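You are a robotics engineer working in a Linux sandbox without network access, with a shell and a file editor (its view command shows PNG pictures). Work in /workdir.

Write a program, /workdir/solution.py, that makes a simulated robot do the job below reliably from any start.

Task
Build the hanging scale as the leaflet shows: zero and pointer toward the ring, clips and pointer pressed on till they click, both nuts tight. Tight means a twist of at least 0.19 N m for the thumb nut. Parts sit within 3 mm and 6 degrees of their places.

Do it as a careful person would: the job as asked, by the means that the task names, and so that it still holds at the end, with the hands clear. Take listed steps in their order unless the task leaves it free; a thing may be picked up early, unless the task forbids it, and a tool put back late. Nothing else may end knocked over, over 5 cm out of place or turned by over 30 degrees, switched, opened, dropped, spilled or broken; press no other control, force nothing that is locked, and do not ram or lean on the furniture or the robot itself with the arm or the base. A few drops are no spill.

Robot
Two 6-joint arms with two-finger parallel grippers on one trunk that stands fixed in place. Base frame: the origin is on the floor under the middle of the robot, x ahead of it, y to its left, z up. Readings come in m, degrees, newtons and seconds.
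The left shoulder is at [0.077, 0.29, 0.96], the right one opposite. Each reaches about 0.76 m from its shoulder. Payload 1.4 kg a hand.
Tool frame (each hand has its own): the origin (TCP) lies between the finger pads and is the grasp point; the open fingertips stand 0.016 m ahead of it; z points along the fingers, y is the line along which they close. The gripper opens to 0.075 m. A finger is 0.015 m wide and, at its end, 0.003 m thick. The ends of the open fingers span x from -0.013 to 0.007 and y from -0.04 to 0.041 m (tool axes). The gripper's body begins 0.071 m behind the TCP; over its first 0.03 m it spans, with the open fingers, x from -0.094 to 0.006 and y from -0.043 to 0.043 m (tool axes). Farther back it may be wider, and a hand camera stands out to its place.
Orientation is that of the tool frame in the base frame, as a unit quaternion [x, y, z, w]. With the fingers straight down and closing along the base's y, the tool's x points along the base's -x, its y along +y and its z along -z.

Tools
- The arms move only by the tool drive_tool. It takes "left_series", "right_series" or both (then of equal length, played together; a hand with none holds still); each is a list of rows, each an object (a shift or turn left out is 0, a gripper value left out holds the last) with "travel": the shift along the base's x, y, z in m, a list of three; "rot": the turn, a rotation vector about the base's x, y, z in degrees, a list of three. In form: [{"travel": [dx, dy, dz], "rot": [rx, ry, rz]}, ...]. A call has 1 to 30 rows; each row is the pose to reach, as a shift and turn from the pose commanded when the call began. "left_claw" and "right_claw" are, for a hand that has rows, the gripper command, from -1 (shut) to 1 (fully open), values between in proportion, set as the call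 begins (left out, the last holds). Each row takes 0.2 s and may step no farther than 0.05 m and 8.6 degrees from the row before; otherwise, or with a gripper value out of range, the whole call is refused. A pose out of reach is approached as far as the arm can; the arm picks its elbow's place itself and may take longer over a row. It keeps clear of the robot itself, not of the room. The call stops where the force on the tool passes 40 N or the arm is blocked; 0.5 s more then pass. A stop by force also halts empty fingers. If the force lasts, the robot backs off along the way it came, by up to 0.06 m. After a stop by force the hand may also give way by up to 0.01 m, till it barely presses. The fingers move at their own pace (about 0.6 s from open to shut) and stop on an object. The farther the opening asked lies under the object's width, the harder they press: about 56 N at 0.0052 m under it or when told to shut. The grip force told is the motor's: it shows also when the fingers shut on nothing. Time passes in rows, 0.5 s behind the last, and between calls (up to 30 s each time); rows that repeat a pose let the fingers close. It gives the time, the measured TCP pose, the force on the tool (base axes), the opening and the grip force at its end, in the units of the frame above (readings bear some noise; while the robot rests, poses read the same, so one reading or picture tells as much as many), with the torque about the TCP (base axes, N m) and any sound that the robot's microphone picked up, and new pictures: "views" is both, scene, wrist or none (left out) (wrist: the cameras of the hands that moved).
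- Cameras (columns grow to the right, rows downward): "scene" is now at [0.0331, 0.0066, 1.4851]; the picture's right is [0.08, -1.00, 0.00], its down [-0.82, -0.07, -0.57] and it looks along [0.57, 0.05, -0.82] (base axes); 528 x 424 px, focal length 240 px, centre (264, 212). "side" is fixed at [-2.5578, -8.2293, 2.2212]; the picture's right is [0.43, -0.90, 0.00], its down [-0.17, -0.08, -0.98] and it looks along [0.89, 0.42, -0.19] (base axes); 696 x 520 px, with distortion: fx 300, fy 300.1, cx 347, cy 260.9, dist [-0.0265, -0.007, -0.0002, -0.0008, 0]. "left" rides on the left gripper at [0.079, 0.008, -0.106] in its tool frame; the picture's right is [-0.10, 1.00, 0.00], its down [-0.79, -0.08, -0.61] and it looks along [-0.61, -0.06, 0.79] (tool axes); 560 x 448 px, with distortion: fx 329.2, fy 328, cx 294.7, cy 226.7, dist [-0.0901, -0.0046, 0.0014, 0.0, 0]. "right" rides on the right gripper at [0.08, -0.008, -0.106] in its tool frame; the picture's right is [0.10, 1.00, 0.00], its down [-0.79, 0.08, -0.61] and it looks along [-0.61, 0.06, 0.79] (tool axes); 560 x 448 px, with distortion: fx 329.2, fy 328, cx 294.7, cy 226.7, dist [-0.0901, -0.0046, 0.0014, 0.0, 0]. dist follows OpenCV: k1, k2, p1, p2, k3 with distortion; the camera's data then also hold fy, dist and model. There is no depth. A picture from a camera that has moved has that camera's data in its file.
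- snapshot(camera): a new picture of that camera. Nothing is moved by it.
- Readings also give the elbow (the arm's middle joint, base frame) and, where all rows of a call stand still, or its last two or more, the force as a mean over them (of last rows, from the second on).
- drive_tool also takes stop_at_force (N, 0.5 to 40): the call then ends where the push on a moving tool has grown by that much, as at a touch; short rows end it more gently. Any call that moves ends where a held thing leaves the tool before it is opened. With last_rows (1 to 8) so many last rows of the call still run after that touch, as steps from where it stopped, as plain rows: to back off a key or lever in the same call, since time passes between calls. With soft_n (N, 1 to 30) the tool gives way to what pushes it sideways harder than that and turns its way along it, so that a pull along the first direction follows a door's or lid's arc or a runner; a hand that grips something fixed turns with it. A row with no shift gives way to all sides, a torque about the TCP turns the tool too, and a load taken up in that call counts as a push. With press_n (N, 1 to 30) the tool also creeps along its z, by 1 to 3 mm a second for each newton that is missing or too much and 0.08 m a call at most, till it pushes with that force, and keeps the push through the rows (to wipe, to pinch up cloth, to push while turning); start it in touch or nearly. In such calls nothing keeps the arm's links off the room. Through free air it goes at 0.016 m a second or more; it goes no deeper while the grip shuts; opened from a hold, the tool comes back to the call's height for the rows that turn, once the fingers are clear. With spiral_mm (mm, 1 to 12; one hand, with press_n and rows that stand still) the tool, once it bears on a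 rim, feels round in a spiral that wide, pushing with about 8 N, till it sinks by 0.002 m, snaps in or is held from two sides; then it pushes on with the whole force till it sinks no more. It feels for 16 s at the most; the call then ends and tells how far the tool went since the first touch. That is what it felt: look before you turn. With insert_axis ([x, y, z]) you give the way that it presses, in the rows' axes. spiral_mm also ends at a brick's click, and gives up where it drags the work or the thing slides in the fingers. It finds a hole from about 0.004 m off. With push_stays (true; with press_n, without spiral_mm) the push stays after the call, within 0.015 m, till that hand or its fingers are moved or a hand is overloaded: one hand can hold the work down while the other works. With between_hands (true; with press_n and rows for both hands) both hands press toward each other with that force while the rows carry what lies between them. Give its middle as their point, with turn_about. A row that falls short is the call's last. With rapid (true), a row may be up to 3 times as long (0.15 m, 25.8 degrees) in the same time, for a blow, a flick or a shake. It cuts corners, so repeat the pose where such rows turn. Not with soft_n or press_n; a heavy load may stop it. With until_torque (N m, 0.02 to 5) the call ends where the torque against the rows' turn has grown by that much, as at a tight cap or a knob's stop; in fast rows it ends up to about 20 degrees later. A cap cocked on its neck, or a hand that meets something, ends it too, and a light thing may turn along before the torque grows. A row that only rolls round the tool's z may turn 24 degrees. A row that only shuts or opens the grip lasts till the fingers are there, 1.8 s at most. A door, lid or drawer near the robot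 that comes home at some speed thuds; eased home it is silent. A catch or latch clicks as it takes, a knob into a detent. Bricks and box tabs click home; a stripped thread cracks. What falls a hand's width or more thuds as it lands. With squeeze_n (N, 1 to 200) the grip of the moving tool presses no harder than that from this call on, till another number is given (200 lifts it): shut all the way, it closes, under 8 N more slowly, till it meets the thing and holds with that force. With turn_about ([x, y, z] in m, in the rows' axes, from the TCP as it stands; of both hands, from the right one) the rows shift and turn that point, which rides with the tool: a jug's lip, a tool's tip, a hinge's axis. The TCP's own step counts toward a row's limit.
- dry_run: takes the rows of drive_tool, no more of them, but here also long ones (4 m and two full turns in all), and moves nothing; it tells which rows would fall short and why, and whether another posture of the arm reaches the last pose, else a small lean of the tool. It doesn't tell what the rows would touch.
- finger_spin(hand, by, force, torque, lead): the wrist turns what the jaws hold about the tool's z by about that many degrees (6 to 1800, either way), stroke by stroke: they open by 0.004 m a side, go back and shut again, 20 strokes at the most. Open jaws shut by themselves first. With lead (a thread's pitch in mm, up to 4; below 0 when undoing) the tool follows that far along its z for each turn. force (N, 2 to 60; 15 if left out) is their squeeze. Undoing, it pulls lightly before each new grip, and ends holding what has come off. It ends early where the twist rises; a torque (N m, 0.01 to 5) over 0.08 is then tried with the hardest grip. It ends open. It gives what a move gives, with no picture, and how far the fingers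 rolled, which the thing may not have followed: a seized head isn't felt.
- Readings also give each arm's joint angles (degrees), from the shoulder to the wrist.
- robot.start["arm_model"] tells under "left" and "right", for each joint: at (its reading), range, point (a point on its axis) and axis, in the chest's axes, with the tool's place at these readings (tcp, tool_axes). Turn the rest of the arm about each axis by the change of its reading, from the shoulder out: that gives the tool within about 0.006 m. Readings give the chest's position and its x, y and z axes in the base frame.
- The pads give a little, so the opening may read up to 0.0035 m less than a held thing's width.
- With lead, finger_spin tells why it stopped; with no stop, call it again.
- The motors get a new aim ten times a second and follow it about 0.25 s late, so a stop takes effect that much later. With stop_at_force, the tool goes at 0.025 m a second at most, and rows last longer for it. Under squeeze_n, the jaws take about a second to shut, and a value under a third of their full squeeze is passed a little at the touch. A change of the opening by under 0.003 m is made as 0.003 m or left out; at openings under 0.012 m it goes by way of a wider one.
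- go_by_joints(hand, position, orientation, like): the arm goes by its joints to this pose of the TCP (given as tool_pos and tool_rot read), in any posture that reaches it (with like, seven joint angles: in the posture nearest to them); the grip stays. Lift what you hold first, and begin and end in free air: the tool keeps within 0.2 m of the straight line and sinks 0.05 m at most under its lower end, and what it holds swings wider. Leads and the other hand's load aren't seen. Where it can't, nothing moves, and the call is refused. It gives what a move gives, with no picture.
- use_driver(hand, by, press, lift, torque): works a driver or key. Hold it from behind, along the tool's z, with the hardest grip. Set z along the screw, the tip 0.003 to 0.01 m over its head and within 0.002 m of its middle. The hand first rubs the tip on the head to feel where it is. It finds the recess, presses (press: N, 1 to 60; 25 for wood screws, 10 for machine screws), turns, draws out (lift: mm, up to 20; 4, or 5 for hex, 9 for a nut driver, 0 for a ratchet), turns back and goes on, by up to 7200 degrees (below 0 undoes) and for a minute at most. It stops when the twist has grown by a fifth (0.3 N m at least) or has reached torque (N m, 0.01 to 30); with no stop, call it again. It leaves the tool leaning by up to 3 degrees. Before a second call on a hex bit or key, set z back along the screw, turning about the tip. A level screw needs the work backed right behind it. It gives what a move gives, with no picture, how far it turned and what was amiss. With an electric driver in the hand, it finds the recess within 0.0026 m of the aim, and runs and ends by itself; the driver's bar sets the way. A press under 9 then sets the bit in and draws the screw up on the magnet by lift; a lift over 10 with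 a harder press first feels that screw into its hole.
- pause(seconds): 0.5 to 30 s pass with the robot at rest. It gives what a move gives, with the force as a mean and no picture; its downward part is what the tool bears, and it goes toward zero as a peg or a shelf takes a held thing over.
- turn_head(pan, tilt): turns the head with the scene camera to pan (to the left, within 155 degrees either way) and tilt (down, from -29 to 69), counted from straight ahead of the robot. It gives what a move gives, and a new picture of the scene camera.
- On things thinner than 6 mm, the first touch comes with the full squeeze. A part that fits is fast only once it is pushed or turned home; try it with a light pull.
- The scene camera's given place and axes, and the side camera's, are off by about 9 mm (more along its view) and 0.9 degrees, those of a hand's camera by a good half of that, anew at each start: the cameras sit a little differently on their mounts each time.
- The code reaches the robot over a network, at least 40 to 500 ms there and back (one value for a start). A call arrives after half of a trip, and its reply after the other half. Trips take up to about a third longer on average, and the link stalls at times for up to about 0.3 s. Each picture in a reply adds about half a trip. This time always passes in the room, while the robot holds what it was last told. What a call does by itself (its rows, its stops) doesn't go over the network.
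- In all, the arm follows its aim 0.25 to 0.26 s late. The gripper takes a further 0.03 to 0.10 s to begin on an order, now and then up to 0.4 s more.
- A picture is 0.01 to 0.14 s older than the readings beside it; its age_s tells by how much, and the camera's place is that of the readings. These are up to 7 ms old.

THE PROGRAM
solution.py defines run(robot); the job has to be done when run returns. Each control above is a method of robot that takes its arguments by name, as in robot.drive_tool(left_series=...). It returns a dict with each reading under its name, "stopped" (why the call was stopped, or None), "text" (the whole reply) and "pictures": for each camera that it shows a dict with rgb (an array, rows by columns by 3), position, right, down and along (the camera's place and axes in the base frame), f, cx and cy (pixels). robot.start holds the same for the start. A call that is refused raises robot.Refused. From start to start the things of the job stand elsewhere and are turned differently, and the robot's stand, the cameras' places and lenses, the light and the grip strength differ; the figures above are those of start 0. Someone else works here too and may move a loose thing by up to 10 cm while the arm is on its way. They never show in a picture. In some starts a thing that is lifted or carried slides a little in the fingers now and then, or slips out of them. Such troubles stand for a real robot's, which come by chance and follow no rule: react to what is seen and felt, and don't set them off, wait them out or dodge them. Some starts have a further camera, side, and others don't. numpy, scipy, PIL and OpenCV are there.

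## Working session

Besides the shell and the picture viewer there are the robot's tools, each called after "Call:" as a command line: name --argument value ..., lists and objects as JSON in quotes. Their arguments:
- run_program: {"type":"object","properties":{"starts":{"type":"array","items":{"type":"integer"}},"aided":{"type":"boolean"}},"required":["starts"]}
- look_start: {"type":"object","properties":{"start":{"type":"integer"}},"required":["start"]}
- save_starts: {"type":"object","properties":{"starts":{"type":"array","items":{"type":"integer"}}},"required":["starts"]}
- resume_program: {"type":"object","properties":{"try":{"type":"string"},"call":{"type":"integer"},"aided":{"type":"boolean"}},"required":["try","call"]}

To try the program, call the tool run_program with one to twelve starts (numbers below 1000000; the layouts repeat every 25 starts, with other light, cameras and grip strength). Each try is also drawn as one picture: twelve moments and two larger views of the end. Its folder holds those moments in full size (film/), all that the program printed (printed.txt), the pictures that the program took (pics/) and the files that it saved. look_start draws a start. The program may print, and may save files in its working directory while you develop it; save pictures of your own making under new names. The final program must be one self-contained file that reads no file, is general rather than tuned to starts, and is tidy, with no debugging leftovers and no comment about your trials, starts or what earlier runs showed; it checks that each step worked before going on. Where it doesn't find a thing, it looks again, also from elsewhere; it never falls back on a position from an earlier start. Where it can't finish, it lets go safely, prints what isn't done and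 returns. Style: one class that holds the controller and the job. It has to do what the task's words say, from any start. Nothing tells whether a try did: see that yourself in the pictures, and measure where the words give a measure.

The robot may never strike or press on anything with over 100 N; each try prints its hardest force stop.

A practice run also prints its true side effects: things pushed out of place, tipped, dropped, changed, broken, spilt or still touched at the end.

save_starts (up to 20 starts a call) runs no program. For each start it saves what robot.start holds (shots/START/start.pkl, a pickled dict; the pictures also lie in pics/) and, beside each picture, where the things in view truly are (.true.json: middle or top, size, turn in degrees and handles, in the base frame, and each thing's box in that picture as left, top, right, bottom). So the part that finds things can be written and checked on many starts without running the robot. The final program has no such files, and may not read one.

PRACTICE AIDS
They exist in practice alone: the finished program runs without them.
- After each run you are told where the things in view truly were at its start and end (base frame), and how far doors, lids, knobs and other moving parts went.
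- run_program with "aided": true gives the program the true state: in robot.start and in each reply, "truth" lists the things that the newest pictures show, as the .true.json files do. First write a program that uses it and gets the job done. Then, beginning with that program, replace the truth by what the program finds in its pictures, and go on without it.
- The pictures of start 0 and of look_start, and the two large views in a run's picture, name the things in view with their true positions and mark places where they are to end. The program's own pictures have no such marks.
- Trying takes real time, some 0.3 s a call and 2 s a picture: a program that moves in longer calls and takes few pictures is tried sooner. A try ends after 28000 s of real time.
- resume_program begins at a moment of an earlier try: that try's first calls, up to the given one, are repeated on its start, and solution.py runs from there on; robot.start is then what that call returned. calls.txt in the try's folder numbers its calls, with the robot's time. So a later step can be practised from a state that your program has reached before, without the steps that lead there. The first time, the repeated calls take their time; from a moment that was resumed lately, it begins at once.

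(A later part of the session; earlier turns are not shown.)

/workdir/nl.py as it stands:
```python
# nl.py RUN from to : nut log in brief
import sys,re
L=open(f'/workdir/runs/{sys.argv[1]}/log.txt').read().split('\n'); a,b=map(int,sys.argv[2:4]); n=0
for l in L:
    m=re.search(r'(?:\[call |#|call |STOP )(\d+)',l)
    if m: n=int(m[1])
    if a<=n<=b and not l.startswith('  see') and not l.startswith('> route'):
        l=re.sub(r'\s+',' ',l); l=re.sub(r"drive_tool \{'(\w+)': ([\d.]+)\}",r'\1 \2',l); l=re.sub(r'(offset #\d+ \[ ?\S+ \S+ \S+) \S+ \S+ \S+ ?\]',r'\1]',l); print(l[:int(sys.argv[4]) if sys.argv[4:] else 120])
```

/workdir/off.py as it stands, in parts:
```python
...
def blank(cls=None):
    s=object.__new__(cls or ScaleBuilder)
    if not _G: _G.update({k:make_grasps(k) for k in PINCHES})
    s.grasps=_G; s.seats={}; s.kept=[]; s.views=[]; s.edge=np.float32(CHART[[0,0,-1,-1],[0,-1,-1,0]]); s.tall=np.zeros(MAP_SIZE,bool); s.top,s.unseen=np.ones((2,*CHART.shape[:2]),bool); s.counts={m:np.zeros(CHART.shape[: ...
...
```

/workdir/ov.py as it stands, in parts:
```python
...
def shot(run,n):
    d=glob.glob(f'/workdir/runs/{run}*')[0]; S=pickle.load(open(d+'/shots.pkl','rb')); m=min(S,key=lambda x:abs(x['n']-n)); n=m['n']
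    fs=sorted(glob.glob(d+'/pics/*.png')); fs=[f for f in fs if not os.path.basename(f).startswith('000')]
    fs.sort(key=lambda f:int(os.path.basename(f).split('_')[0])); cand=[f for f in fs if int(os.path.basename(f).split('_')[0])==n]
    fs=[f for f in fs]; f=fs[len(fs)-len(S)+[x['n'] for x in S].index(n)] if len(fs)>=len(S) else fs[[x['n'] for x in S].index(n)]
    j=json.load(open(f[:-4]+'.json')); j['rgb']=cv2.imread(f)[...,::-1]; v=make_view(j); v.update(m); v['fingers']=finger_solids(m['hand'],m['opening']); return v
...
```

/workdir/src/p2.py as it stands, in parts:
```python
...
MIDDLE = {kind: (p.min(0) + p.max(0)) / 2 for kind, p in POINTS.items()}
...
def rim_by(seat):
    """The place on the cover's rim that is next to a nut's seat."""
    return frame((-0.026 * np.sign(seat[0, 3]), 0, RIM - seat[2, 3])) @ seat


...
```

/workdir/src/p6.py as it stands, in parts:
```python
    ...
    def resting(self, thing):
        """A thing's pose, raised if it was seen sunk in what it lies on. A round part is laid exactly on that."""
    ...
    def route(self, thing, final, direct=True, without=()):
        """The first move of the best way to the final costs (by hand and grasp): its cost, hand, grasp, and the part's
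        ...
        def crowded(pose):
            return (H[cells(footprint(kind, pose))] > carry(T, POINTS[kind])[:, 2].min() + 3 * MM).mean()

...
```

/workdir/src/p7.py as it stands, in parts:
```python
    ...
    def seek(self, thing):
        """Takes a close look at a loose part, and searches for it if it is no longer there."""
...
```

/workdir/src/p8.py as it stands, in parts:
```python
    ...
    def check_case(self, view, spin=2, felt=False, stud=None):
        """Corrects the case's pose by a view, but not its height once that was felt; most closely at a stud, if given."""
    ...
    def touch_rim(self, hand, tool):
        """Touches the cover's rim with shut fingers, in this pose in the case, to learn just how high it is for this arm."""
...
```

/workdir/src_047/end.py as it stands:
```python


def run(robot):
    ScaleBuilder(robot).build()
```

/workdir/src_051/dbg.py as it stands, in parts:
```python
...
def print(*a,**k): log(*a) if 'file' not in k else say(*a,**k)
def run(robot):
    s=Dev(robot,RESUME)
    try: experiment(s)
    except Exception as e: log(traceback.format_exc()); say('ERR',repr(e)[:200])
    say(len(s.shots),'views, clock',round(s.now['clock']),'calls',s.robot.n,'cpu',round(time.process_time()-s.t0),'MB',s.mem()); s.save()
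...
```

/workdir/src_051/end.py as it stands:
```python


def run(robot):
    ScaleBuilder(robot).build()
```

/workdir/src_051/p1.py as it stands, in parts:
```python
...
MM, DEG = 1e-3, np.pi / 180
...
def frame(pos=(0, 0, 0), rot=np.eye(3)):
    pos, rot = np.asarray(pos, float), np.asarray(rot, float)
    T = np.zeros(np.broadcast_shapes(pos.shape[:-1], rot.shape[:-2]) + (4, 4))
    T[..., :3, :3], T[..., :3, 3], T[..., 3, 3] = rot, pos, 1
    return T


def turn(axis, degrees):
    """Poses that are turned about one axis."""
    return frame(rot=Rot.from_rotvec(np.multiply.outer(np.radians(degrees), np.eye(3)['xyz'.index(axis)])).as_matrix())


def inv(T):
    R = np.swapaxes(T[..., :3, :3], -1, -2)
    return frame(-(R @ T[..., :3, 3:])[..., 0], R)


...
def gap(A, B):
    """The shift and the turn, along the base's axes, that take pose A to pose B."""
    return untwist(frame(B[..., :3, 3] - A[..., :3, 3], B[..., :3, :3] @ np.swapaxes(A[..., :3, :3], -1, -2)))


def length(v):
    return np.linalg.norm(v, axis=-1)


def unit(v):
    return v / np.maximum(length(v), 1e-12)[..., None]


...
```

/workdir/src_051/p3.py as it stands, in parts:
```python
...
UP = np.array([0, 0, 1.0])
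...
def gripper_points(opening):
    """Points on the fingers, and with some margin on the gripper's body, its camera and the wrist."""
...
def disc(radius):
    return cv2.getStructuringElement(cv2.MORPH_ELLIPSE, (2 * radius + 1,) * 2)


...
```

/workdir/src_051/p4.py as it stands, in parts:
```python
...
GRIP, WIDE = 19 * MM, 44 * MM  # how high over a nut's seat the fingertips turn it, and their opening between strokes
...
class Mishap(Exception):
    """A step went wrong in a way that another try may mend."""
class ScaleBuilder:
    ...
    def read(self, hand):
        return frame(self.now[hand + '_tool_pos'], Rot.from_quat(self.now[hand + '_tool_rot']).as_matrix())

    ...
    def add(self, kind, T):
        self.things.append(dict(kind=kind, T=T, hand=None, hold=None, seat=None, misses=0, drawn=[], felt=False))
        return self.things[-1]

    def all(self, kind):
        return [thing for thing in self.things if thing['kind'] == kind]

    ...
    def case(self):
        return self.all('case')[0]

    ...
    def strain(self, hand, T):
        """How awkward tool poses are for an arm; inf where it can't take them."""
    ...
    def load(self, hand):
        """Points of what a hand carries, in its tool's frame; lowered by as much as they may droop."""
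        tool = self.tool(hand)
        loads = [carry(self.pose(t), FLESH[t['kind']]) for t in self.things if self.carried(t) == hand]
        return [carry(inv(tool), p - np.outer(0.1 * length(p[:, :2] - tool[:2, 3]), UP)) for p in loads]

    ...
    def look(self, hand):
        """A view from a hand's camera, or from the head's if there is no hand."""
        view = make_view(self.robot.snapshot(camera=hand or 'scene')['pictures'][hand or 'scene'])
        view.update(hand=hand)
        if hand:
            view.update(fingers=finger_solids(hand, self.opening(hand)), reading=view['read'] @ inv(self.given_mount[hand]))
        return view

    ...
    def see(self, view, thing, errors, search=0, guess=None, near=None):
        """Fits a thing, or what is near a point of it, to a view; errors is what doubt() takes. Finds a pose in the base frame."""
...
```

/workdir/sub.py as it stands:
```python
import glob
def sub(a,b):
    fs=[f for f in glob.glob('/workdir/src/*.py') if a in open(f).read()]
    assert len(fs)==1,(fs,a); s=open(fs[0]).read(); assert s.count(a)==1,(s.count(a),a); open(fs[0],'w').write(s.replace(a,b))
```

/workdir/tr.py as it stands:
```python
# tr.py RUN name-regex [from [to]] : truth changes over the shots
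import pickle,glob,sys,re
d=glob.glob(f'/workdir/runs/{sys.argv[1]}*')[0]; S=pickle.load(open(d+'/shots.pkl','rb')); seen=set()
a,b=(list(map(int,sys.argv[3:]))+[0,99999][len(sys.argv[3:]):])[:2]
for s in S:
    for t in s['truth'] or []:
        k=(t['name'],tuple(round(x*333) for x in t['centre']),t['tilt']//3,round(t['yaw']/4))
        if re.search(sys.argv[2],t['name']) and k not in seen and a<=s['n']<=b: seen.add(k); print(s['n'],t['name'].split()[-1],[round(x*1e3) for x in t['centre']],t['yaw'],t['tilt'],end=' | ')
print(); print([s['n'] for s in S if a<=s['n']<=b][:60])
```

```bash
cd /workdir && python - <<'EOF'
from sub import sub
sub('''    def touch_rim(self, hand, tool):
        """Touches the cover's rim with shut fingers, in this pose in the case, to learn just how high it is for this arm."""
''','''    def touch_rim(self, hand, seat, tool):
        """Touches the cover's rim with shut fingers, well beside the nut that they turn, to learn just how high it is for this arm."""
        tools = frame((turn('z', [30, -30]) @ rim_by(seat))[:, :3, 3] - seat[:3, 3] - GRIP * UP) @ tool
        tool = tools[self.strain(hand, self.case['T'] @ tools).argmin()]
''')
sub("self.touch_rim(hand, rim_by(seat) @ frame(-GRIP * UP) @ inv(seat) @ poses[0])","self.touch_rim(hand, seat, poses[0])")
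sub("if (snug or stroke % 2 == 0) and not self.check_case(self.look(hand), 2, True, seat):","if not self.check_case(self.look(hand), 2, True, seat):")
sub('''        if fast:
            thing['seat'], self.views = seat, []
            return 0
        self.seek(thing)
        raise Mishap(f'the {kind} is not in its place')
''','''        if not fast:
            self.seek(thing)
            x = gap(self.case['T'] @ seat, thing['T'])
            if kind != 'nut' or length(x[:2]) > 6 * MM or length(x[3:5]) > 12 * DEG:
                raise Mishap(f'the {kind} is not in its place')
        thing['seat'], self.views = seat, []
        return 0
''')
sub('''            if length(x[:2]) > 5 * MM:
                gate = gates[0]
''','''            if kind == 'nut' and x[2] < -2.5 * MM:
                raise Mishap('the nut has gone down beside its stud')
            if length(x[:2]) > 5 * MM:
                gate = gates[0]
''')
sub('''        for _ in range(16):
            cost, hand, grasp, pose, goal = self.route(thing, final, direct)
''','''        for _ in range(16):
            if thing['kind'] == 'nut' and abs(thing['T'][2, 2]) < 0.9:
                self.seek(thing)  # only a view from above tells on which of its two rests it lies
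            cost, hand, grasp, pose, goal = self.route(thing, final, direct)
''')
EOF
grep -n "bridge" runs/051_start121/log.txt | cut -c1-170 | head -30; python tr.py 051_start121 bridge | head
```

```text
54:add bridge [441.1 347.1 754.7] h88.6 t2.8 #67
396:> fit_part bridge 0 [call 373]
397:> route bridge [call 373]
399:> route bridge [call 373]
401:> take bridge [call 373]
402:  see #375 l bridge 0.86 250 [ 0.8 -0.5 -0.7 -0.9 -0.7 -0. ]
403:  see #378 l bridge 0.8 188 [-0.2  0.2 -0.2 -0.1 -0.   0.1]
406:  see #382 l bridge 0.05 9 [ 0.  0. -0.  0. -0.  0.]
407:  see #382 l bridge 0.08 13 [ 1.8  0.3 -0.2  0.   0.   0.2]
408:  see #382 l bridge 0.45 79 [ 6.5  2.3  0.  -2.3  1.8 -0.4]
409:  see #382 l bridge 0.52 118 [-7.2 -2.   2.9  5.8  1.1  0. ]
410:  see #382 l bridge 0.45 77 [ 6.5  1.3 -3.2 -4.5  1.4 -0.4]
411:  see #382 l bridge 0.51 121 [-7.2 -3.9  6.3 10.1  0.8  0.2]
412:  see #382 l bridge 0.45 84 [  6.5  -0.4  -5.6 -16.    2.1  -0.4]
413:  see #382 l bridge 0.45 79 [ 6.5  2.2 -0.2 -2.5  1.9 -0.4]
414:  see #382 l bridge 0.53 115 [-7.   0.2 -0.3  0.6  1.1 -0.2]
417:> seek bridge [call 386]
455:RuntimeError: no bridge found
457:Stopped, as no bridge found. Not fitted: bridge, clip, clip, dial, pointer, cover, nut, nut
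459:FINAL hook bar [ 0.5 -1.4 -0.5  0.   0. ] | hanger [0.7 0.3 0.  0.  0. ] | spring [1.6 0.1 0.5 0.  0. ] | spring [ 1.3 -1.2  0.5  0.   0. ] | pinion [0. 0. 0. 0. 0.] 
2 bridge [443, 344, 756] -91.0 33 | 382 bridge [442, 343, 774] -91.0 94 | 388 bridge [444, 344, 758] -91.0 90 | 
[2, 4, 6, 8, 11, 13, 15, 17, 19, 21, 24, 26, 28, 30, 32, 34, 36, 39, 42, 44, 47, 49, 52, 54, 57, 59, 62, 64, 67, 70, 73, 75, 78, 81, 83, 90, 92, 98, 101, 103, 108, 111, 117, 120, 122, 129, 131, 137, 139, 142, 145, 148, 150, 156, 158, 165, 167, 170, 172, 175]
```

```bash
cd /workdir && python ov.py 051_start121 3 500 67:- 375:bridge 378:bridge 382:bridge 388:- 391:-; python - <<'EOF'
import json,glob
for L in range(25):
    seen=set()
    for f in glob.glob(f'/workdir/shots/{L}/pics/*.true.json'):
        d=json.load(open(f))
        for t in d['things'] if isinstance(d,dict) else d:
            if t['name']=='bearing bridge' and not seen: seen.add(1); print(L,t['centre'],t['yaw'],t.get('tilt'),end=' | ')
EOF
```

```text
0 [0.456, 0.444, 0.76] -92.0 0 | 1 [0.47, 0.292, 0.76] -90.0 0 | 2 [0.47, 0.342, 0.76] -90.0 0 | 3 [0.501, 0.339, 0.757] -75.0 5 | 4 [0.451, 0.287, 0.759] -91.0 7 | 5 [0.507, 0.345, 0.76] -89.0 0 | 6 [0.52, 0.392, 0.76] -90.0 0 | 7 [0.52, 0.342, 0.76] -90.0 0 | 8 [0.47, 0.392, 0.76] -90.0 0 | 9 [0.436, 0.342, 0.751] -93.0 0 | 10 [0.461, 0.386, 0.759] -85.0 7 | 11 [0.45, 0.243, 0.759] -95.0 7 | 12 [0.462, 0.364, 0.76] -95.0 0 | 13 [0.481, 0.386, 0.751] -86.0 0 | 14 [0.551, 0.291, 0.759] -82.0 7 | 15 [0.478, 0.277, 0.751] -87.0 0 | 16 [0.471, 0.293, 0.76] -91.0 0 | 17 [0.468, 0.44, 0.76] -91.0 0 | 18 [0.42, 0.542, 0.76] -90.0 0 | 19 [0.52, 0.392, 0.76] -90.0 0 | 20 [0.469, 0.31, 0.759] -89.0 7 | 21 [0.443, 0.344, 0.756] -91.0 33 | 22 [0.462, 0.492, 0.76] -94.0 0 | 23 [0.449, 0.46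, 0.759] -79.0 7 | 24 [0.421, 0.393, 0.751] -91.0 0 | 
```

View /workdir/v/a.png

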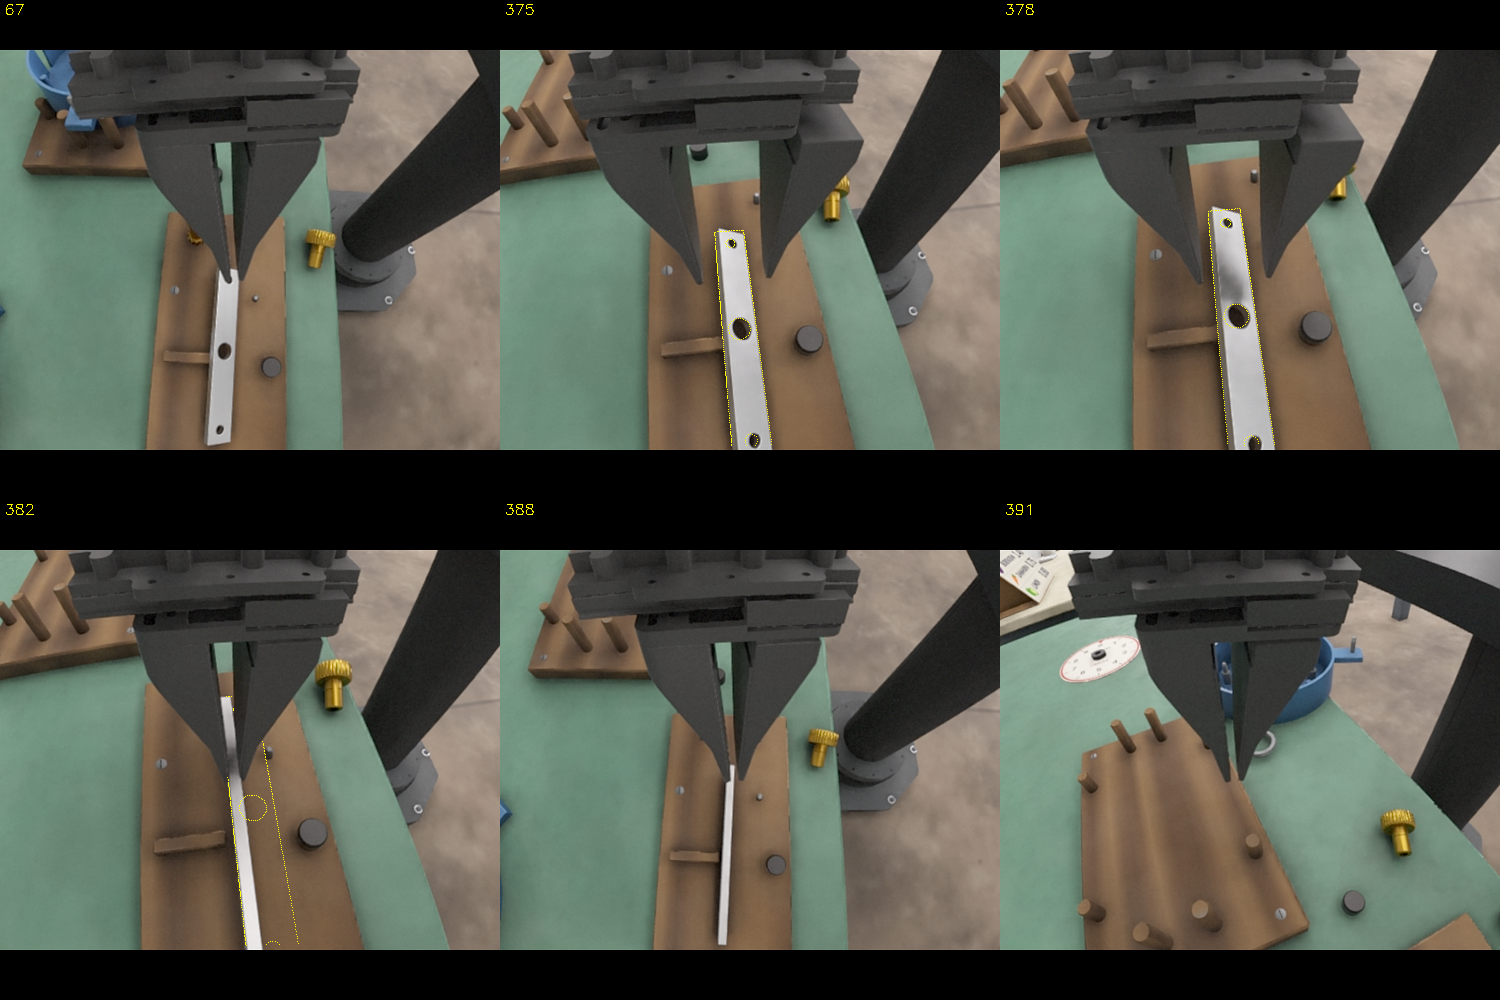

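```bash
cd /workdir && cat > t13.py <<'EOF'
# roll hypotheses for the loose bridge
exec(open('/workdir/ov.py').read().split("if __name__")[0])
from multiprocessing import Pool
def job(d):
    S=pickle.load(open(d+'/shots.pkl','rb')); run=d.split('/')[-1]; o=[]
    for m in S:
        ff=[f for f in m['fits'] if f[0]=='bridge']; tr=[x for x in m['truth'] or [] if x['name']=='bearing bridge']
        if m['tag']!='take' or not ff or not tr or any(h for k,T,h,se in m['poses']): continue
        v=shot(run,m['n']); s=blank(); h=v['hand']; s.mount={h:v['mount']}; s.camera=lambda v:v['camera']; s.site=1
        s.things=[dict(kind=k,T=P,hand=None,seat=None) for k,P,hh,se in v['poses']]; t=s.all('bridge')[0]
        r=[]
        for roll in (0,30,-30):
            f=s.see(v,t,(8,6,8,6),30,t['T']@frame(MIDDLE['bridge'])@turn('x',roll)@frame(-MIDDLE['bridge'])); r.append('%.0f:%.2f/%d'%(np.degrees(np.arcsin(f['T'][2,1])),f['share'],f['count']))
        o.append('#%d t%d %s'%(m['n'],tr[0]['tilt'],' '.join(r)))
    return run[-3:]+' '+' | '.join(o[:2])
if __name__=='__main__':
    with Pool(12) as p: print('\n'.join(p.map(job,sorted(glob.glob('/workdir/runs/051*')+glob.glob('/workdir/runs/047*')))))
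EOF
python t13.py
```

```text
107 
108 #371 t0 -0:0.99/218 3:0.99/300 -4:0.99/298 | #374 t0 -0:0.96/275 4:0.98/369 -5:0.97/365
109 
110 #382 t7 -1:1.00/238 -1:1.00/312 -8:0.99/312 | #384 t7 -1:1.00/226 5:0.99/307 -3:1.00/307
111 #502 t7 -2:1.00/242 -1:1.00/320 -9:1.00/328 | #505 t7 -2:0.96/256 0:0.97/338 -8:0.96/338
112 #462 t0 -2:0.99/241 -0:0.99/317 -8:0.98/310 | #464 t0 -1:0.94/245 -0:0.96/330 -9:0.94/321
113 #393 t0 0:1.00/252 2:1.00/251 -11:0.86/284 | #396 t0 0:0.98/266 2:0.98/266 -0:0.98/264
114 #480 t7 -2:1.00/325 11:0.89/294 -3:1.00/326 | #483 t7 -3:0.99/261 9:0.91/333 -4:0.99/357
115 #416 t5 -1:0.99/315 -0:1.00/317 -10:0.92/309 | #419 t5 0:0.97/314 1:0.97/314 -10:0.90/317
116 #386 t0 -2:0.97/305 -2:0.97/301 -10:0.95/293 | #389 t0 -1:0.95/334 -1:0.93/339 -10:0.90/314
117 #361 t0 -2:0.99/324 -1:0.99/322 -9:0.98/324 | #364 t0 -2:0.98/367 -2:0.98/367 -11:0.92/351
118 #373 t0 -3:0.99/334 -3:1.00/335 -11:0.96/329 | #375 t0 -1:0.95/266 -1:0.96/358 -10:0.93/353
119 #376 t0 -0:0.95/234 4:0.96/307 -4:0.96/307 | #378 t0 1:0.93/260 6:0.94/343 -3:0.96/347
120 #383 t7 -2:1.00/303 -2:1.00/304 -9:0.98/309 | #385 t7 -3:0.99/303 -3:0.99/303 -11:0.97/305
121 #375 t33 -3:0.86/250 4:0.85/247 -32:0.99/213 | #378 t33 -4:0.86/280 3:0.84/275 -32:1.00/240
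122 #379 t0 0:0.98/249 3:0.99/327 -4:0.99/324 | #382 t0 -1:0.94/265 2:0.96/357 -7:0.94/344
123 #349 t7 -1:0.96/232 -0:0.97/314 -8:0.96/310 | #351 t7 -1:0.95/261 1:0.96/356 -8:0.93/345
124 #331 t0 0:1.00/232 6:1.00/321 -2:1.00/247
125 
127 #368 t0 -1:1.00/316 -1:1.00/315 -9:0.98/310 | #371 t0 -0:0.97/261 1:0.97/348 -8:0.95/340
```

```bash
cd /workdir && python - <<'EOF'
from sub import sub
sub('''        found = self.see(view, thing, errors, search, guess)
        if found['share'] > 0.5:
            poses = alike''','''        found = self.see(view, thing, errors, search, guess)
        if kind == 'bridge' and found['share'] < 0.93:
            leaning = [self.see(view, thing, errors, search, guess @ turn('x', roll)) for roll in (30, -30)]
            found = max([found] + leaning, key=lambda f: f['share'] + 0.08 * (f is found))
        if found['share'] > 0.5:
            poses = alike''')
sub('''                    step, after, at, worst = 0.015 * np.array([np.cos(angle), np.sin(angle), 0]), T, handle, near
                    for n in range(1, 11):
''','''                    step, after, at, worst = 0.015 * np.array([np.cos(angle), np.sin(angle), 0]), T, handle, near
                    for n in range(1, 11) if not leaning or unit(step) @ unit(T[:3, 2] * (1, 1, 0)) > 0.85 else ():
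''')
sub("if n % 2 == 0 and not crowded(after):","if (leaning or n % 2 == 0) and not crowded(after):")
sub('''        wide, points = cv2.dilate(H, disc(5)), gripper_points(0)
''','''        wide, points, leaning = cv2.dilate(H, disc(5)), gripper_points(0), kind == 'bridge' and T[2, 2] < 0.95
''')
sub('''the part's pose after, cost."""
        kind, T = thing['kind'], self.resting(thing)''','''the part's pose after, cost.

        A bridge that leans on something is drawn off it."""
        kind, T = thing['kind'], self.resting(thing)''')
EOF
cat dry.py; cat exp/rest.py; cat build.py
```

```text
# dry.py layouts.. : the planner alone, with perfect execution. env JOG=1 moves parts at random
exec(open('/workdir/off.py').read())
class Dry(ScaleBuilder):
    def seek(s,t): pass
    def mark_case(s,h): pass
    def measure_arm(s,*a): pass
    def take(s,t,hand,g): t.update(grasp=g,h=hand); s.note.append('%s%d'%(hand[0],slant(t['T']@s.grasps[t['kind']]['tool'][g],UP))); return True
    def put(s,t,goal): t['T']=goal; s.note.append('>')
    def make_way(s,h): pass
    def travel(s,*a): pass
    def settle(s,*a): pass
    def lift(s,*a): pass
    def spy(s,*a): return True
    def bear(s,hand,path,*a): s.note.append('D%d/%d'%(length(path[-1][:3,3]-path[0][:3,3])*1e3,slant(path[0],UP)))
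    def fit_part(s,kind,index):
        final=s.seating(kind,index,s.case['T'][None])[0]
        t=min((t for t in s.loose() if t['kind']==kind),key=lambda t:s.route(t,final.min(0))[0]); s.fetch(t,final.min(0))
        c=final[:,HANDS.index(t['h']),t['grasp']]; t['seat']=alike(kind,SEATS[kind][index])[c.argmin()]
        T=s.pose(t)@s.grasps[kind]['tool'][t['grasp']]; s.note.append('=%d,%d'%(slant(T,UP),arm_angles(s.root[t['h']],raised(T,.015))[1]*1e3))
for L in map(int,sys.argv[1:]):
    s=synth(L); s.__class__=Dry; s.site=None; s.bare=s.top; s.note=[]; t0=time.time()
    try:
        s.move_case(ORDER); s.note.append('[%d %d %d]'%(*s.site[:2,3]*1e3,heading(s.site)))
        for k,i in ORDER: s.note.append(' '+k[:3]+':'); s.fit_part(k,i)
    except Exception as e: s.note.append(' FAIL '+repr(e)); pickle.dump(s.__dict__,open('/workdir/v/dry_%d.pkl'%L,'wb'))
    print(L,''.join(s.note),'%ds'%(time.time()-t0),flush=True)
def experiment(s):
    if s.site is None: s.persist(s.move_case,ORDER)
    for k,i in ORDER[:STOP]:
        t=s.fitted(k,i)
        if not t or k=='nut' and t['seat'][2,3]>.059: s.persist(s.do_step,k,i)
    if STOP==13: final(s)
STOP=13
import sys,glob,os
# build.py [experiment file [run_folder:call]] -> solution.py
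os.chdir('/workdir')
parts=sorted(glob.glob('src/p*.py'))+(['src/dbg.py',sys.argv[1]] if sys.argv[1:] else ['src/end.py'])
text=''.join(open(f).read() for f in parts)
if sys.argv[1:]:
    ck=None
    if sys.argv[2:]:
        ck=[]
        for a in sys.argv[2:]:
            run,n=a.split(':'); c=glob.glob(f'/workdir/runs/{run}*/ck_{n}.pkl'); assert len(c)==1,c; ck+=c
    text+='\nRESUME=%r\n'%ck
compile(text,'solution.py','exec'); open('solution.py','w').write(text)
```

```bash
cd /workdir && nproc && time (seq 0 24 | xargs -P 12 -n 1 env OMP_NUM_THREADS=1 python dry.py 2>&1 | sort -n)
```

```text
2
Still running in the background as job /tmp/bash_jobs.1000/f5f1b83acef5 (pid 14463).
```

```bash
cd /workdir && python nl.py 051_start122 866 900 170; python nl.py 051_start125 310 345 150; sed -n '/^def make_grasps/,$p' src/p3.py
```

```text
 STOP 870 drive_tool stopped in row 1 (right hand): the held thing left the tool; the commanded pose is now the measured one
 note 870 stopped in row 1 (right hand): the held thing left the tool; the commanded pose is now the measured one
 lower left 27.5 Fz -3.1
 grip w 35.9
> seek nut [call 872]
add nut [ 357.3 -193.1 758.4] h125.7 t178.0 #874
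< take False
<route inf left 0 tilt 0 from [ 357.3 -193.1 773.7] h125.7 t180.0 to None cpu 0.8
<route inf left 0 tilt 0 from [ 357.3 -193.1 773.7] h125.7 t180.0 to None cpu 0.7
> draw_near nut [call 874]
 note 883 heard: thud, thud, thud, thud
 bear 883 [ 3.4 2.1 -7. ] moved [-3. 6.9 -9.3 1.9 1. 0.8] F [-0.6 0.8 -2. ] ud, thud, thud, thud
> seek nut [call 885]
 offset #311 [ 0. 0.4 15.6] true [ 1. 0.6 15.5 0.9 3. ]
 call 312 press_n 4 l [417. 35.9 763.8] F [-0.9 0.2 6.8] w 11.9 56.2 
 offset #313 [-0.3 -0.3 1.] true [ 0.3 -0.1 0.5 0.9 2. ]
< insert None
 grip w 22.7
RELEASE spring #316 est [-0.1 0. 0.2] true [ 0.3 -0.1 0.5 0.9 0. ]
< fit_part None
CHECKPOINT insert ('spring', 0) 316 t=532
> draw_back [call 316]
> fit_part spring 1 [call 316]
<route inf left 0 tilt 37 from [740. 89. 742.7] h121.0 t0.7 to None cpu 0.0
<route inf left 0 tilt 37 from [740. 89. 742.7] h121.0 t0.7 to None cpu 0.0
<route inf left 0 tilt 37 from [740. 89. 742.7] h121.0 t0.7 to None cpu 0.0
> draw_near spring [call 316]
 bear 321 [-1.8 3.6 -7. ] moved [-0.7 0.4 -5.4 0.6 0.4 0.2] F [ 4.9 -1.7 -2.9] 
> seek spring [call 323]
add spring [732.1 88. 748.2] h120.9 t1.1 #325
<route inf left 0 tilt 36 from [732.2 88.1 741.7] h120.9 t1.1 to None cpu 0.0
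<route inf left 0 tilt 36 from [732.2 88.1 741.7] h120.9 t1.1 to None cpu 0.0
> draw_near spring [call 325]
 bear 331 [-1.1 -3.8 -7. ] moved [-1.6 2. -5.9 0.6 0.4 -0.3] F [-8.1 2.8 1.6] 
> seek spring [call 333]
add spring [706.1 81.8 747.2] h128.3 t4.8 #337
<route inf left 0 tilt 40 from [706.2 81.3 742.1] h128.3 t4.8 to None cpu 0.0
<route inf left 0 tilt 40 from [706.2 81.3 742.1] h128.3 t4.8 to None cpu 0.0
> draw_near spring [call 337]
 bear 344 [ 1.4 3.8 -7. ] moved [-2.4 1. -3. 0.4 0.7 0.7] F [-4.6 1.6 0. ] 
> seek spring [call 345]
def make_grasps(kind):
    """The tool poses, in a part's frame, that pinch it without touching it elsewhere; with their widths and costs."""
    pitches = np.arange(-180, 180, 7.5) if kind in ROUND else np.r_[-37.5:46:7.5, 50]
    place = frame((0.5, 0, 0))
    own = height_map([(SHAPES[kind], place)], 0)
    tools, widths, costs = [], [], []
    for x, y, z, line, width, depth, cost in PINCHES[kind]:
        for way in (-90,) if kind in ROUND else (-90, 90):
            G = frame(np.array((x, y, z)) * MM) @ turn('z', line + way) @ turn('y', -pitches) @ DOWN @ frame(UP * depth * MM - TIP)
            if kind not in ROUND:
                sunk = (z - depth) * MM - (G @ (0.0067, 0, 0.016, 1))[:, 2].clip(max=(G @ (-0.004, 0, 0.016, 1))[:, 2])
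                G[:, 2, 3] += np.maximum(sunk, 0) * (z < 10)
            if kind == 'case':
                G = G @ frame((0.004, 0, 0))
            for spare, shift in () if kind in ROUND else ((8, 0),) if kind == 'case' else ((4, -1.5), (4, 1.5), (11, 0)):
                along = frame(turn('z', line + way)[:3, 0] * shift * MM)
                G = G[clearance(own, place @ along @ G, gripper_points((width + spare) * MM)) > 0.3 * MM]
            tools.append(G)
            widths += [width * MM] * len(G)
            hidden = (inv(G)[:, 0, 3] < -0.012) & (kind != 'case') & ((kind != 'cover') | (G[:, 2, 2] < -0.95))  # by the fingers
            costs += list(cost + 2.5 * hidden)
    return dict(tool=np.vstack(tools), width=np.array(widths), cost=np.array(costs, float))
```

```bash
cd /workdir && python tr.py 051_start125 spring 316 500 | head -3 | cut -c1-2500; python ov.py 051_start125 3 450 318:spring 325:- 337:- 349:- 360:- 400:-; cat /tmp/bash_jobs.1000/f5f1b83acef5/stdout
```

```text
316 spring [416, 36, 753] 46.0 0 | 316 spring [728, 85, 746] 120.0 0 | 325 spring [728, 87, 746] 119.0 45 | 335 spring [702, 79, 746] -52.0 135 | 347 spring [707, 86, 746] -51.0 135 | 358 spring [710, 100, 747] -53.0 90 | 381 spring [713, 102, 746] 131.0 45 | 391 spring [718, 126, 746] -46.0 135 | 402 spring [719, 225, 746] -46.0 135 | 416 spring [673, 249, 746] -13.0 180 | 427 spring [669, 251, 747] -9.0 90 | 474 spring [669, 254, 746] 174.0 45 | 487 spring [675, 253, 746] 165.0 0 | 498 spring [673, 255, 746] 167.0 45 | 
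[316, 318, 325, 327, 335, 337, 339, 347, 349, 358, 360, 362, 365, 367, 370, 372, 381, 383, 391, 393, 402, 404, 406, 416, 418, 427, 429, 432, 434, 436, 438, 441, 443, 445, 447, 449, 452, 455, 457, 460, 463, 465, 474, 476, 478, 487, 489, 498, 500]
2
0 l7>r29>l22>[390 12 -135] hoo:r30>r0=0,426 han:r14=15,437 spr:l7=7,439 spr:D29/47l45>l7=7,435 pin:l0=0,426 bri:l0=0,429 cli:l0=0,438 cli:l0=0,436 dia:r37>r7=7,456 poi:r0=0,452 cov:l37>l22=22,446 nut:l49=22,428 nut:l7>l26>r15=15,340 237s
1 l15>r22>[390 12 -149] hoo:r30>r7=7,416 han:r15=14,424 spr:r7=7,459 spr:r0=0,418 pin:l0=0,426 bri:l0=0,440 cli:l0=0,441 cli:l0=0,432 dia:r37>r7=7,455 poi:r37>r0=0,440 cov:D89/30l7=7,408 nut:l37>l49=22,455 nut:l0>l49=22,441 334s
2 r29>l0>r30>[390 -11 29] hoo:r37>r0=0,437 han:r0=0,457 spr:r0=0,401 spr:r0=0,449 pin:l0=0,446 bri:l0=0,455 cli:l0=0,438 cli:l0=0,456 dia:r37>r7=7,439 poi:r0=0,426 cov:l30>l7=7,428 nut:l49=22,421 nut:l52=37,460 167s
3 r15>r37>[462 -251 -75] hoo:r50>r7=7,373 han:r0=0,443 spr:r0=0,432 spr:l22>r0=0,441 pin:l22>r0=0,392 bri:l22>r0=0,400 cli:l15>r0=0,391 cli:l45>r0=0,437 dia:r45>r7=7,438 poi:r7=7,448 cov:D119/29l22>r0=0,402 nut:l7>r49=22,403 nut:l29>r49=22,428 370s
4 r22>r30>[414 -299 -45] hoo:r37>r0=0,358 han:r0=0,392 spr:r0=0,352 spr:r0=0,396 pin:l15>r0=0,348 bri:l15>r0=0,374 cli:r0=0,315 cli:D59/47l45>r0=0,395 dia:r37>r0=0,366 poi:r0=0,390 cov:D149/30l37=37,471 nut:l22>r49=22,284 nut:l22>r49=22,436 385s
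5 r7>r15>r37>[450 -251 -75] hoo:r50>r7=7,361 han:r0=0,431 spr:r0=0,421 spr:r7=7,397 pin:l22>r0=0,380 bri:l22>r0=0,389 cli:l0>r0=0,380 cli:l0>r0=0,425 dia:r50>r7=7,372 poi:r7=7,449 cov:D120/30l37=37,460 nut:l22>r49=22,391 nut:D149/60D150/47l30>r49=22,417 362s
6 r30>r37>[450 -227 -59] hoo:D149/52r30>r7=7,428 han:r0=0,437 spr:r7=7,385 spr:l22>r0=0,436 pin:l22>r0=0,381 bri:l22>r0=0,400 cli:l15>r0=0,370 cli:l15>r0=0,433 dia:r50>r0=0,419 poi:r0=0,434 cov:l37=37,425 nut:l29>r49=22,367 nut:l22>r49=22,426 307s
7 r15>r7>r37>[450 -275 -90] hoo:r45>r7=7,357 han:r15=15,426 spr:r7=7,393 spr:r7=7,389 pin:l22>r0=0,381 bri:l22>r0=0,383 cli:l15>r0=0,392 cli:l15>r0=0,417 dia:r45>r0=0,399 poi:r7=7,450 cov:D149/40l22>r0=0,401 nut:l14>r49=22,383 nut:l14>r49=22,372 328s
8 r15>l22>[390 12 -149] hoo:r30>r7=7,416 han:r15=14,424 spr:r7=7,459 spr:r0=0,418 pin:l0=0,426 bri:l0=0,440 cli:l0=0,441 cli:l0=0,432 dia:r45>r7=7,455 poi:r0=0,449 cov:D149/40l22>l7=7,408 nut:l22>l49=22,455 nut:l14>l49=22,441 325s
9 r0>r30>[390 -11 29] hoo:r37>r0=0,437 han:r7=7,430 spr:r0=0,401 spr:D30/56D149/52r30>r0=0,449 pin:l0=0,446 bri:l0=0,455 cli:l0=0,438 cli:l0=0,457 dia:r45>r7=7,439 poi:r0=0,454 cov:l15>l7=7,428 nut:r52=37,326 nut:l7>l49=22,465 190s
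10 r0>r29>l22>[390 -11 -120] hoo:r30>r0=0,415 han:r14=15,437 spr:r7=7,436 spr:r0=0,409 pin:l0=0,444 bri:l0=0,452 cli:l0=0,427 cli:l0=0,456 dia:D149/40r30>r7=7,441 poi:r0=0,449 cov:D89/30l22=22,436 nut:l14>l49=22,419 nut:l0>l34=37,424 457s
11 r7>l7>l15>r22>[390 12 -149] hoo:r15=14,446 han:r15=14,424 spr:r7=7,459 spr:r0=0,418 pin:l0=0,426 bri:l7=7,454 cli:l0=0,441 cli:l7=7,431 dia:r30>r7=7,455 poi:r0=0,449 cov:D89/29l7=7,408 nut:l49=22,455 nut:r29>r49=22,332 272s
12 r7>r22>r7>l0>l22>[390 -59 -120] hoo:r45>r7=7,402 han:r15=15,411 spr:r0=0,443 spr:r0=0,384 pin:l15=15,452 bri:l7=7,455 cli:l0=0,460 cli:l15=15,459 dia:r45>r0=0,431 poi:r0=0,423 cov:l29=30,457 nut:l49=22,431 nut:l7>r49=22,309 222s
13 r29>r15>l37>[462 -179 -90] hoo:r45>r7=7,383 han:r15=15,452 spr:r0=0,458 spr:r15=15,377 pin:l15>r7=7,412 bri:l22>r7=7,433 cli:l15>r0=0,423 cli:l30>r0=0,436 dia:r22=22,413 poi:r0=0,447 cov:l45>l30=30,482 nut:l7>r49=22,438 nut:l7>r49=22,378 246s
14 r30>r14>r22>r45>[498 -227 -59] hoo:r22>r22>r22>r37>r0=0,393 han:r7=7,473 spr:r0=0,462 spr:r7=7,454 pin:l30>r7=7,425 bri:l22>r7=7,435 cli:l22>r0=0,416 cli:l22>r7=7,443 dia:r50>r0=0,438 poi:r7=7,431 cov:D119/47l37=37,456 nut:l22>r49=22,414 nut:l14>r49=22,460 252s
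15 r29>r30>[450 -275 -59] hoo:r30>r22>r30>r30>r0=0,393 han:r7=7,420 spr:r0=0,405 spr:r7=7,460 pin:l22>r0=0,381 bri:l30>r0=0,399 cli:r0=0,351 cli:r7=7,445 dia:D150/40r22=22,383 poi:r0=0,421 cov:D119/30l37=37,462 nut:r49=22,332 nut:l14>r49=22,445 265s
16 r22>r30>[390 12 29] hoo:r30>r0=0,453 han:r7=7,448 spr:r0=0,419 spr:r0=0,463 pin:l0=0,443 bri:l0=0,440 cli:l0=0,441 cli:l0=0,441 dia:D149/40r15=15,437 poi:r7=7,452 cov:l30>l7=7,408 nut:l14>l49=22,441 nut:l45>l14>l49=22,455 202s
17 r15>l37>l22>[390 -11 -120] hoo:r30>r0=0,415 han:r15=15,437 spr:r7=7,436 spr:l7=7,460 pin:l0=0,444 bri:l0=0,452 cli:l0=0,427 cli:l0=0,456 dia:r29>r7=7,438 poi:r0=0,449 cov:l22=22,436 nut:l15=15,422 nut:D119/30l52=37,424 149s
18 r7>l7>[366 12 -120] hoo:r37>r0=0,413 han:r15=15,432 spr:l0=0,444 spr:r0=0,403 pin:l0=0,410 bri:l0=0,419 cli:l30>l0=0,394 cli:D29/0l0=0,445 dia:r29>r7=7,438 poi:r0=0,445 cov:l45>r22=22,285 nut:l22>l49=22,386 nut:l22>l49=22,441 216s
19 r15>r37>[450 -275 -90] hoo:r37>r7=7,420 han:r0=0,425 spr:r7=7,393 spr:l22>r0=0,421 pin:l22>r0=0,381 bri:l22>r0=0,383 cli:l29>r0=0,392 cli:l45>r0=0,417 dia:r37>r0=0,399 poi:r0=0,398 cov:D149/47l22>r0=0,401 nut:l0>r49=22,383 nut:l14>r49=22,372 204s
20 r22>r29>l0>r30>[390 -11 -149] hoo:r30>r7=7,402 han:r15=14,410 spr:r0=0,449 spr:r0=0,400 pin:l0=0,444 bri:l7=7,423 cli:l0=0,456 cli:l0=0,438 dia:r37>r7=7,441 poi:r0=0,443 cov:l30>l7=7,428 nut:l49=22,465 nut:l22>l49=22,421 132s
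21 l7>r0>l22>[390 12 -149] hoo:r15=14,446 han:r15=14,424 spr:r7=7,459 spr:l0=0,457 pin:l0=0,426 bri:l0=0,449 cli:l0=0,441 cli:l0=0,432 dia:r29=29,440 poi:r0=0,449 cov:l37>l7=7,408 nut:l14>l49=22,455 nut:l0>r49=22,332 138s
22 r7>l7>l7>[402 -11 -120] hoo:l45>l7=7,432 han:r15=15,446 spr:r7=7,444 spr:l7=7,468 pin:l0=0,451 bri:l0=0,441 cli:l0=0,436 cli:l52>l0=0,464 dia:r37>r7=7,447 poi:r50>r0=0,440 cov:D119/29l22=22,447 nut:l49=22,426 nut:l30>r49=22,326 180s
23 r14>l7>[390 12 -120] hoo:r30>r0=0,430 han:r14=15,451 spr:r7=7,455 spr:l7=7,443 pin:l0=0,426 bri:l7=7,415 cli:l0=0,423 cli:l0=0,440 dia:D149/40r15=15,443 poi:r0=0,452 cov:D120/47l22=22,428 nut:l29>l49=22,401 nut:l29>l29>r49=22,354 152s
24 r0>l22>[390 -59 -120] hoo:r30>r0=0,387 han:r15=15,411 spr:r0=0,443 spr:l15=15,465 pin:l15=15,452 bri:l7=7,455 cli:l0=0,460 cli:l15=15,459 dia:r37>r0=0,443 poi:r0=0,423 cov:l22=22,456 nut:l0>l49=22,431 nut:l7>r49=22,309 92s
```

View /workdir/v/a.png

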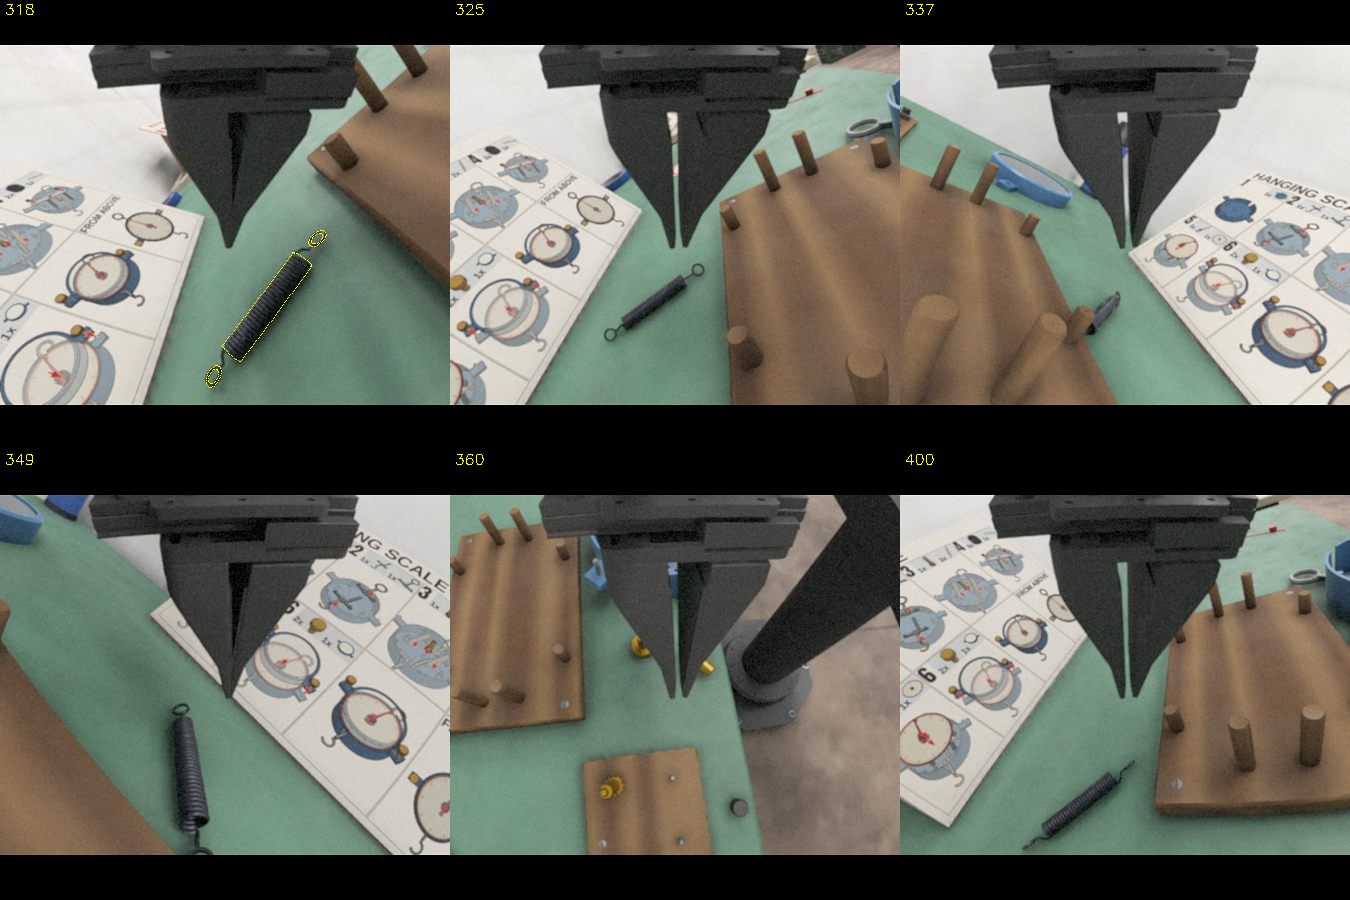

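```bash
cd /workdir; cat > t14.py <<'EOF'
# are a spring's eyes flat?
exec(open('/workdir/ov.py').read().split("if __name__")[0])
from multiprocessing import Pool
def job(d):
    S=pickle.load(open(d+'/shots.pkl','rb')); run=d.split('/')[-1]; o=[]
    for m in S:
        ff=[f for f in m['fits'] if f[0]=='spring']; tr=[x for x in m['truth'] or [] if x['name']=='coil spring']
        if m['tag'] not in('take','draw_near','put') or not ff or not tr or any(h for k,T,h,se in m['poses']): continue
        T=ff[-1][1]; x=min(tr,key=lambda x:length(np.array(x['centre'])-T[:3,3]))
        v=shot(run,m['n']); s=blank(); h=v['hand']; s.mount={h:v['mount']}; s.camera=lambda v:v['camera']; s.site=1
        s.things=[dict(kind=k,T=P,hand=None,seat=None) for k,P,hh,se in v['poses']]; t=min(s.all('spring'),key=lambda t:length(t['T'][:3,3]-T[:3,3]))
        r=[]
        for roll in (0,45,90,135):
            P=T@frame(MIDDLE['spring'])@turn('y',roll)@frame(-MIDDLE['spring'])
            fs=[s.see(v,t,(1,.5,.3,.3),0,P,np.array([0,k*.05,0])) for k in(1,-1)]; n=sum(f['count'] for f in fs); tot=sum(f['count']/max(f['share'],.01) for f in fs)
            r.append('%.0f/%d'%(100*n/max(tot,1),n))
        o.append('#%d t%d %.0f: %s'%(m['n'],x['tilt'],100*ff[-1][2],' '.join(r)))
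    return run[-3:]+' '+' | '.join(o if run[-3:] in('125','109') else o[:3])
if __name__=='__main__':
    with Pool(2) as p: print('\n'.join(p.map(job,sorted(glob.glob('/workdir/runs/051*')+glob.glob('/workdir/runs/047_start109')))))
EOF
OMP_NUM_THREADS=1 python t14.py
```

```text
109 #76 t0 93: 100/78 32/25 0/0 35/29 | #79 t0 93: 100/90 24/22 0/0 36/35 | #93 t0 91: 98/80 31/27 0/0 34/30 | #283 t0 89: 97/76 37/29 0/0 38/31 | #286 t0 92: 99/89 32/29 0/0 35/34 | #305 t90 55: 7/6 10/8 0/0 13/11 | #308 t90 53: 3/3 9/8 80/8 10/10 | #325 t90 56: 8/3 10/8 0/0 13/11 | #328 t90 53: 9/8 20/18 54/14 18/17 | #375 t90 58: 11/9 21/18 100/12 19/17 | #380 t90 64: 12/6 15/8 0/0 20/9 | #383 t90 64: 8/4 17/8 0/0 10/5 | #434 t90 65: 12/7 8/5 0/0 11/7 | #439 t90 64: 16/7 26/11 0/0 17/8 | #442 t90 65: 13/6 23/11 0/0 6/3 | #539 t90 64: 13/7 25/14 0/0 19/11 | #557 t90 55: 10/8 18/15 0/0 19/16 | #560 t90 54: 9/8 18/16 73/22 21/20 | #579 t90 55: 11/9 17/15 100/12 17/15 | #597 t90 55: 10/8 17/14 0/0 20/17 | #600 t90 56: 13/11 17/15 0/0 19/18 | #628 t90 56: 10/8 14/12 0/0 16/14
115 #74 t0 85: 99/75 43/33 0/0 49/40 | #77 t0 85: 99/85 42/37 27/3 48/44 | #92 t0 84: 73/60 41/34 10/1 47/40
116 #79 t0 95: 100/76 18/13 60/6 25/20 | #82 t0 95: 98/79 19/13 33/5 16/10 | #97 t0 94: 99/77 18/13 58/7 14/9
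117 #72 t0 81: 85/64 36/25 35/6 30/24 | #75 t0 84: 68/56 23/17 40/6 19/13 | #90 t0 94: 99/81 28/21 43/6 19/16
118 #272 t0 94: 99/75 41/31 0/0 36/29 | #274 t0 94: 97/83 41/35 4/1 28/26 | #299 t0 93: 100/76 38/29 0/0 39/32
119 #72 t0 93: 97/70 36/27 0/0 46/36 | #75 t0 92: 98/80 39/32 0/0 41/35 | #90 t0 93: 99/77 34/27 0/0 40/33
120 #73 t0 91: 96/73 33/25 15/3 39/31 | #76 t0 92: 96/79 30/26 36/8 36/32 | #91 t0 87: 100/80 29/23 15/2 34/29
121 #101 t0 81: 96/69 47/34 0/0 50/38 | #103 t0 81: 96/79 38/31 0/0 42/36 | #117 t0 87: 99/75 45/34 0/0 49/40
122 #85 t0 92: 99/75 36/27 0/0 40/32 | #87 t0 92: 96/79 42/36 0/0 32/28 | #101 t0 92: 97/76 41/33 0/0 38/31
123 #76 t0 94: 96/75 22/17 0/0 22/18 | #79 t0 96: 96/81 18/14 43/6 28/24 | #93 t0 94: 96/77 23/18 42/5 19/16
124 #75 t0 91: 97/70 33/24 0/0 37/28 | #77 t0 91: 99/77 32/26 9/1 38/31 | #92 t0 92: 100/74 36/27 0/0 37/29
125 #88 t0 85: 92/70 41/31 21/8 31/25 | #91 t0 82: 94/81 26/22 20/10 31/22 | #105 t0 91: 100/80 35/28 20/9 34/28 | #296 t0 94: 99/75 38/29 30/10 35/28 | #298 t0 89: 98/84 34/29 34/18 29/20 | #318 t0 77: 98/80 21/17 23/19 30/12 | #327 t45 66: 26/21 85/68 29/10 18/11 | #339 t135 57: 28/23 22/18 16/13 50/6 | #349 t135 72: 34/15 49/21 23/6 16/3 | #372 t90 60: 10/2 13/4 25/4 0/0 | #383 t45 63: 18/10 12/5 20/11 58/11 | #393 t135 60: 23/15 27/17 0/0 86/59 | #406 t135 62: 28/24 23/19 26/5 95/85 | #418 t180 91: 98/54 39/22 21/10 14/3 | #465 t90 70: 22/9 21/8 47/17 49/5 | #478 t45 66: 19/11 18/10 26/15 52/11 | #489 t0 94: 100/57 46/26 36/17 24/5 | #500 t45 93: 0/0 0/0 0/0 0/0 | #510 t45 66: 34/28 95/78 29/16 32/21 | #521 t135 68: 27/14 21/11 11/4 71/15
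127 #79 t0 0: 0/0 0/0 0/0 0/0 | #83 t0 81: 97/74 41/31 16/5 38/30 | #85 t0 85: 99/85 36/31 18/7 28/25
```

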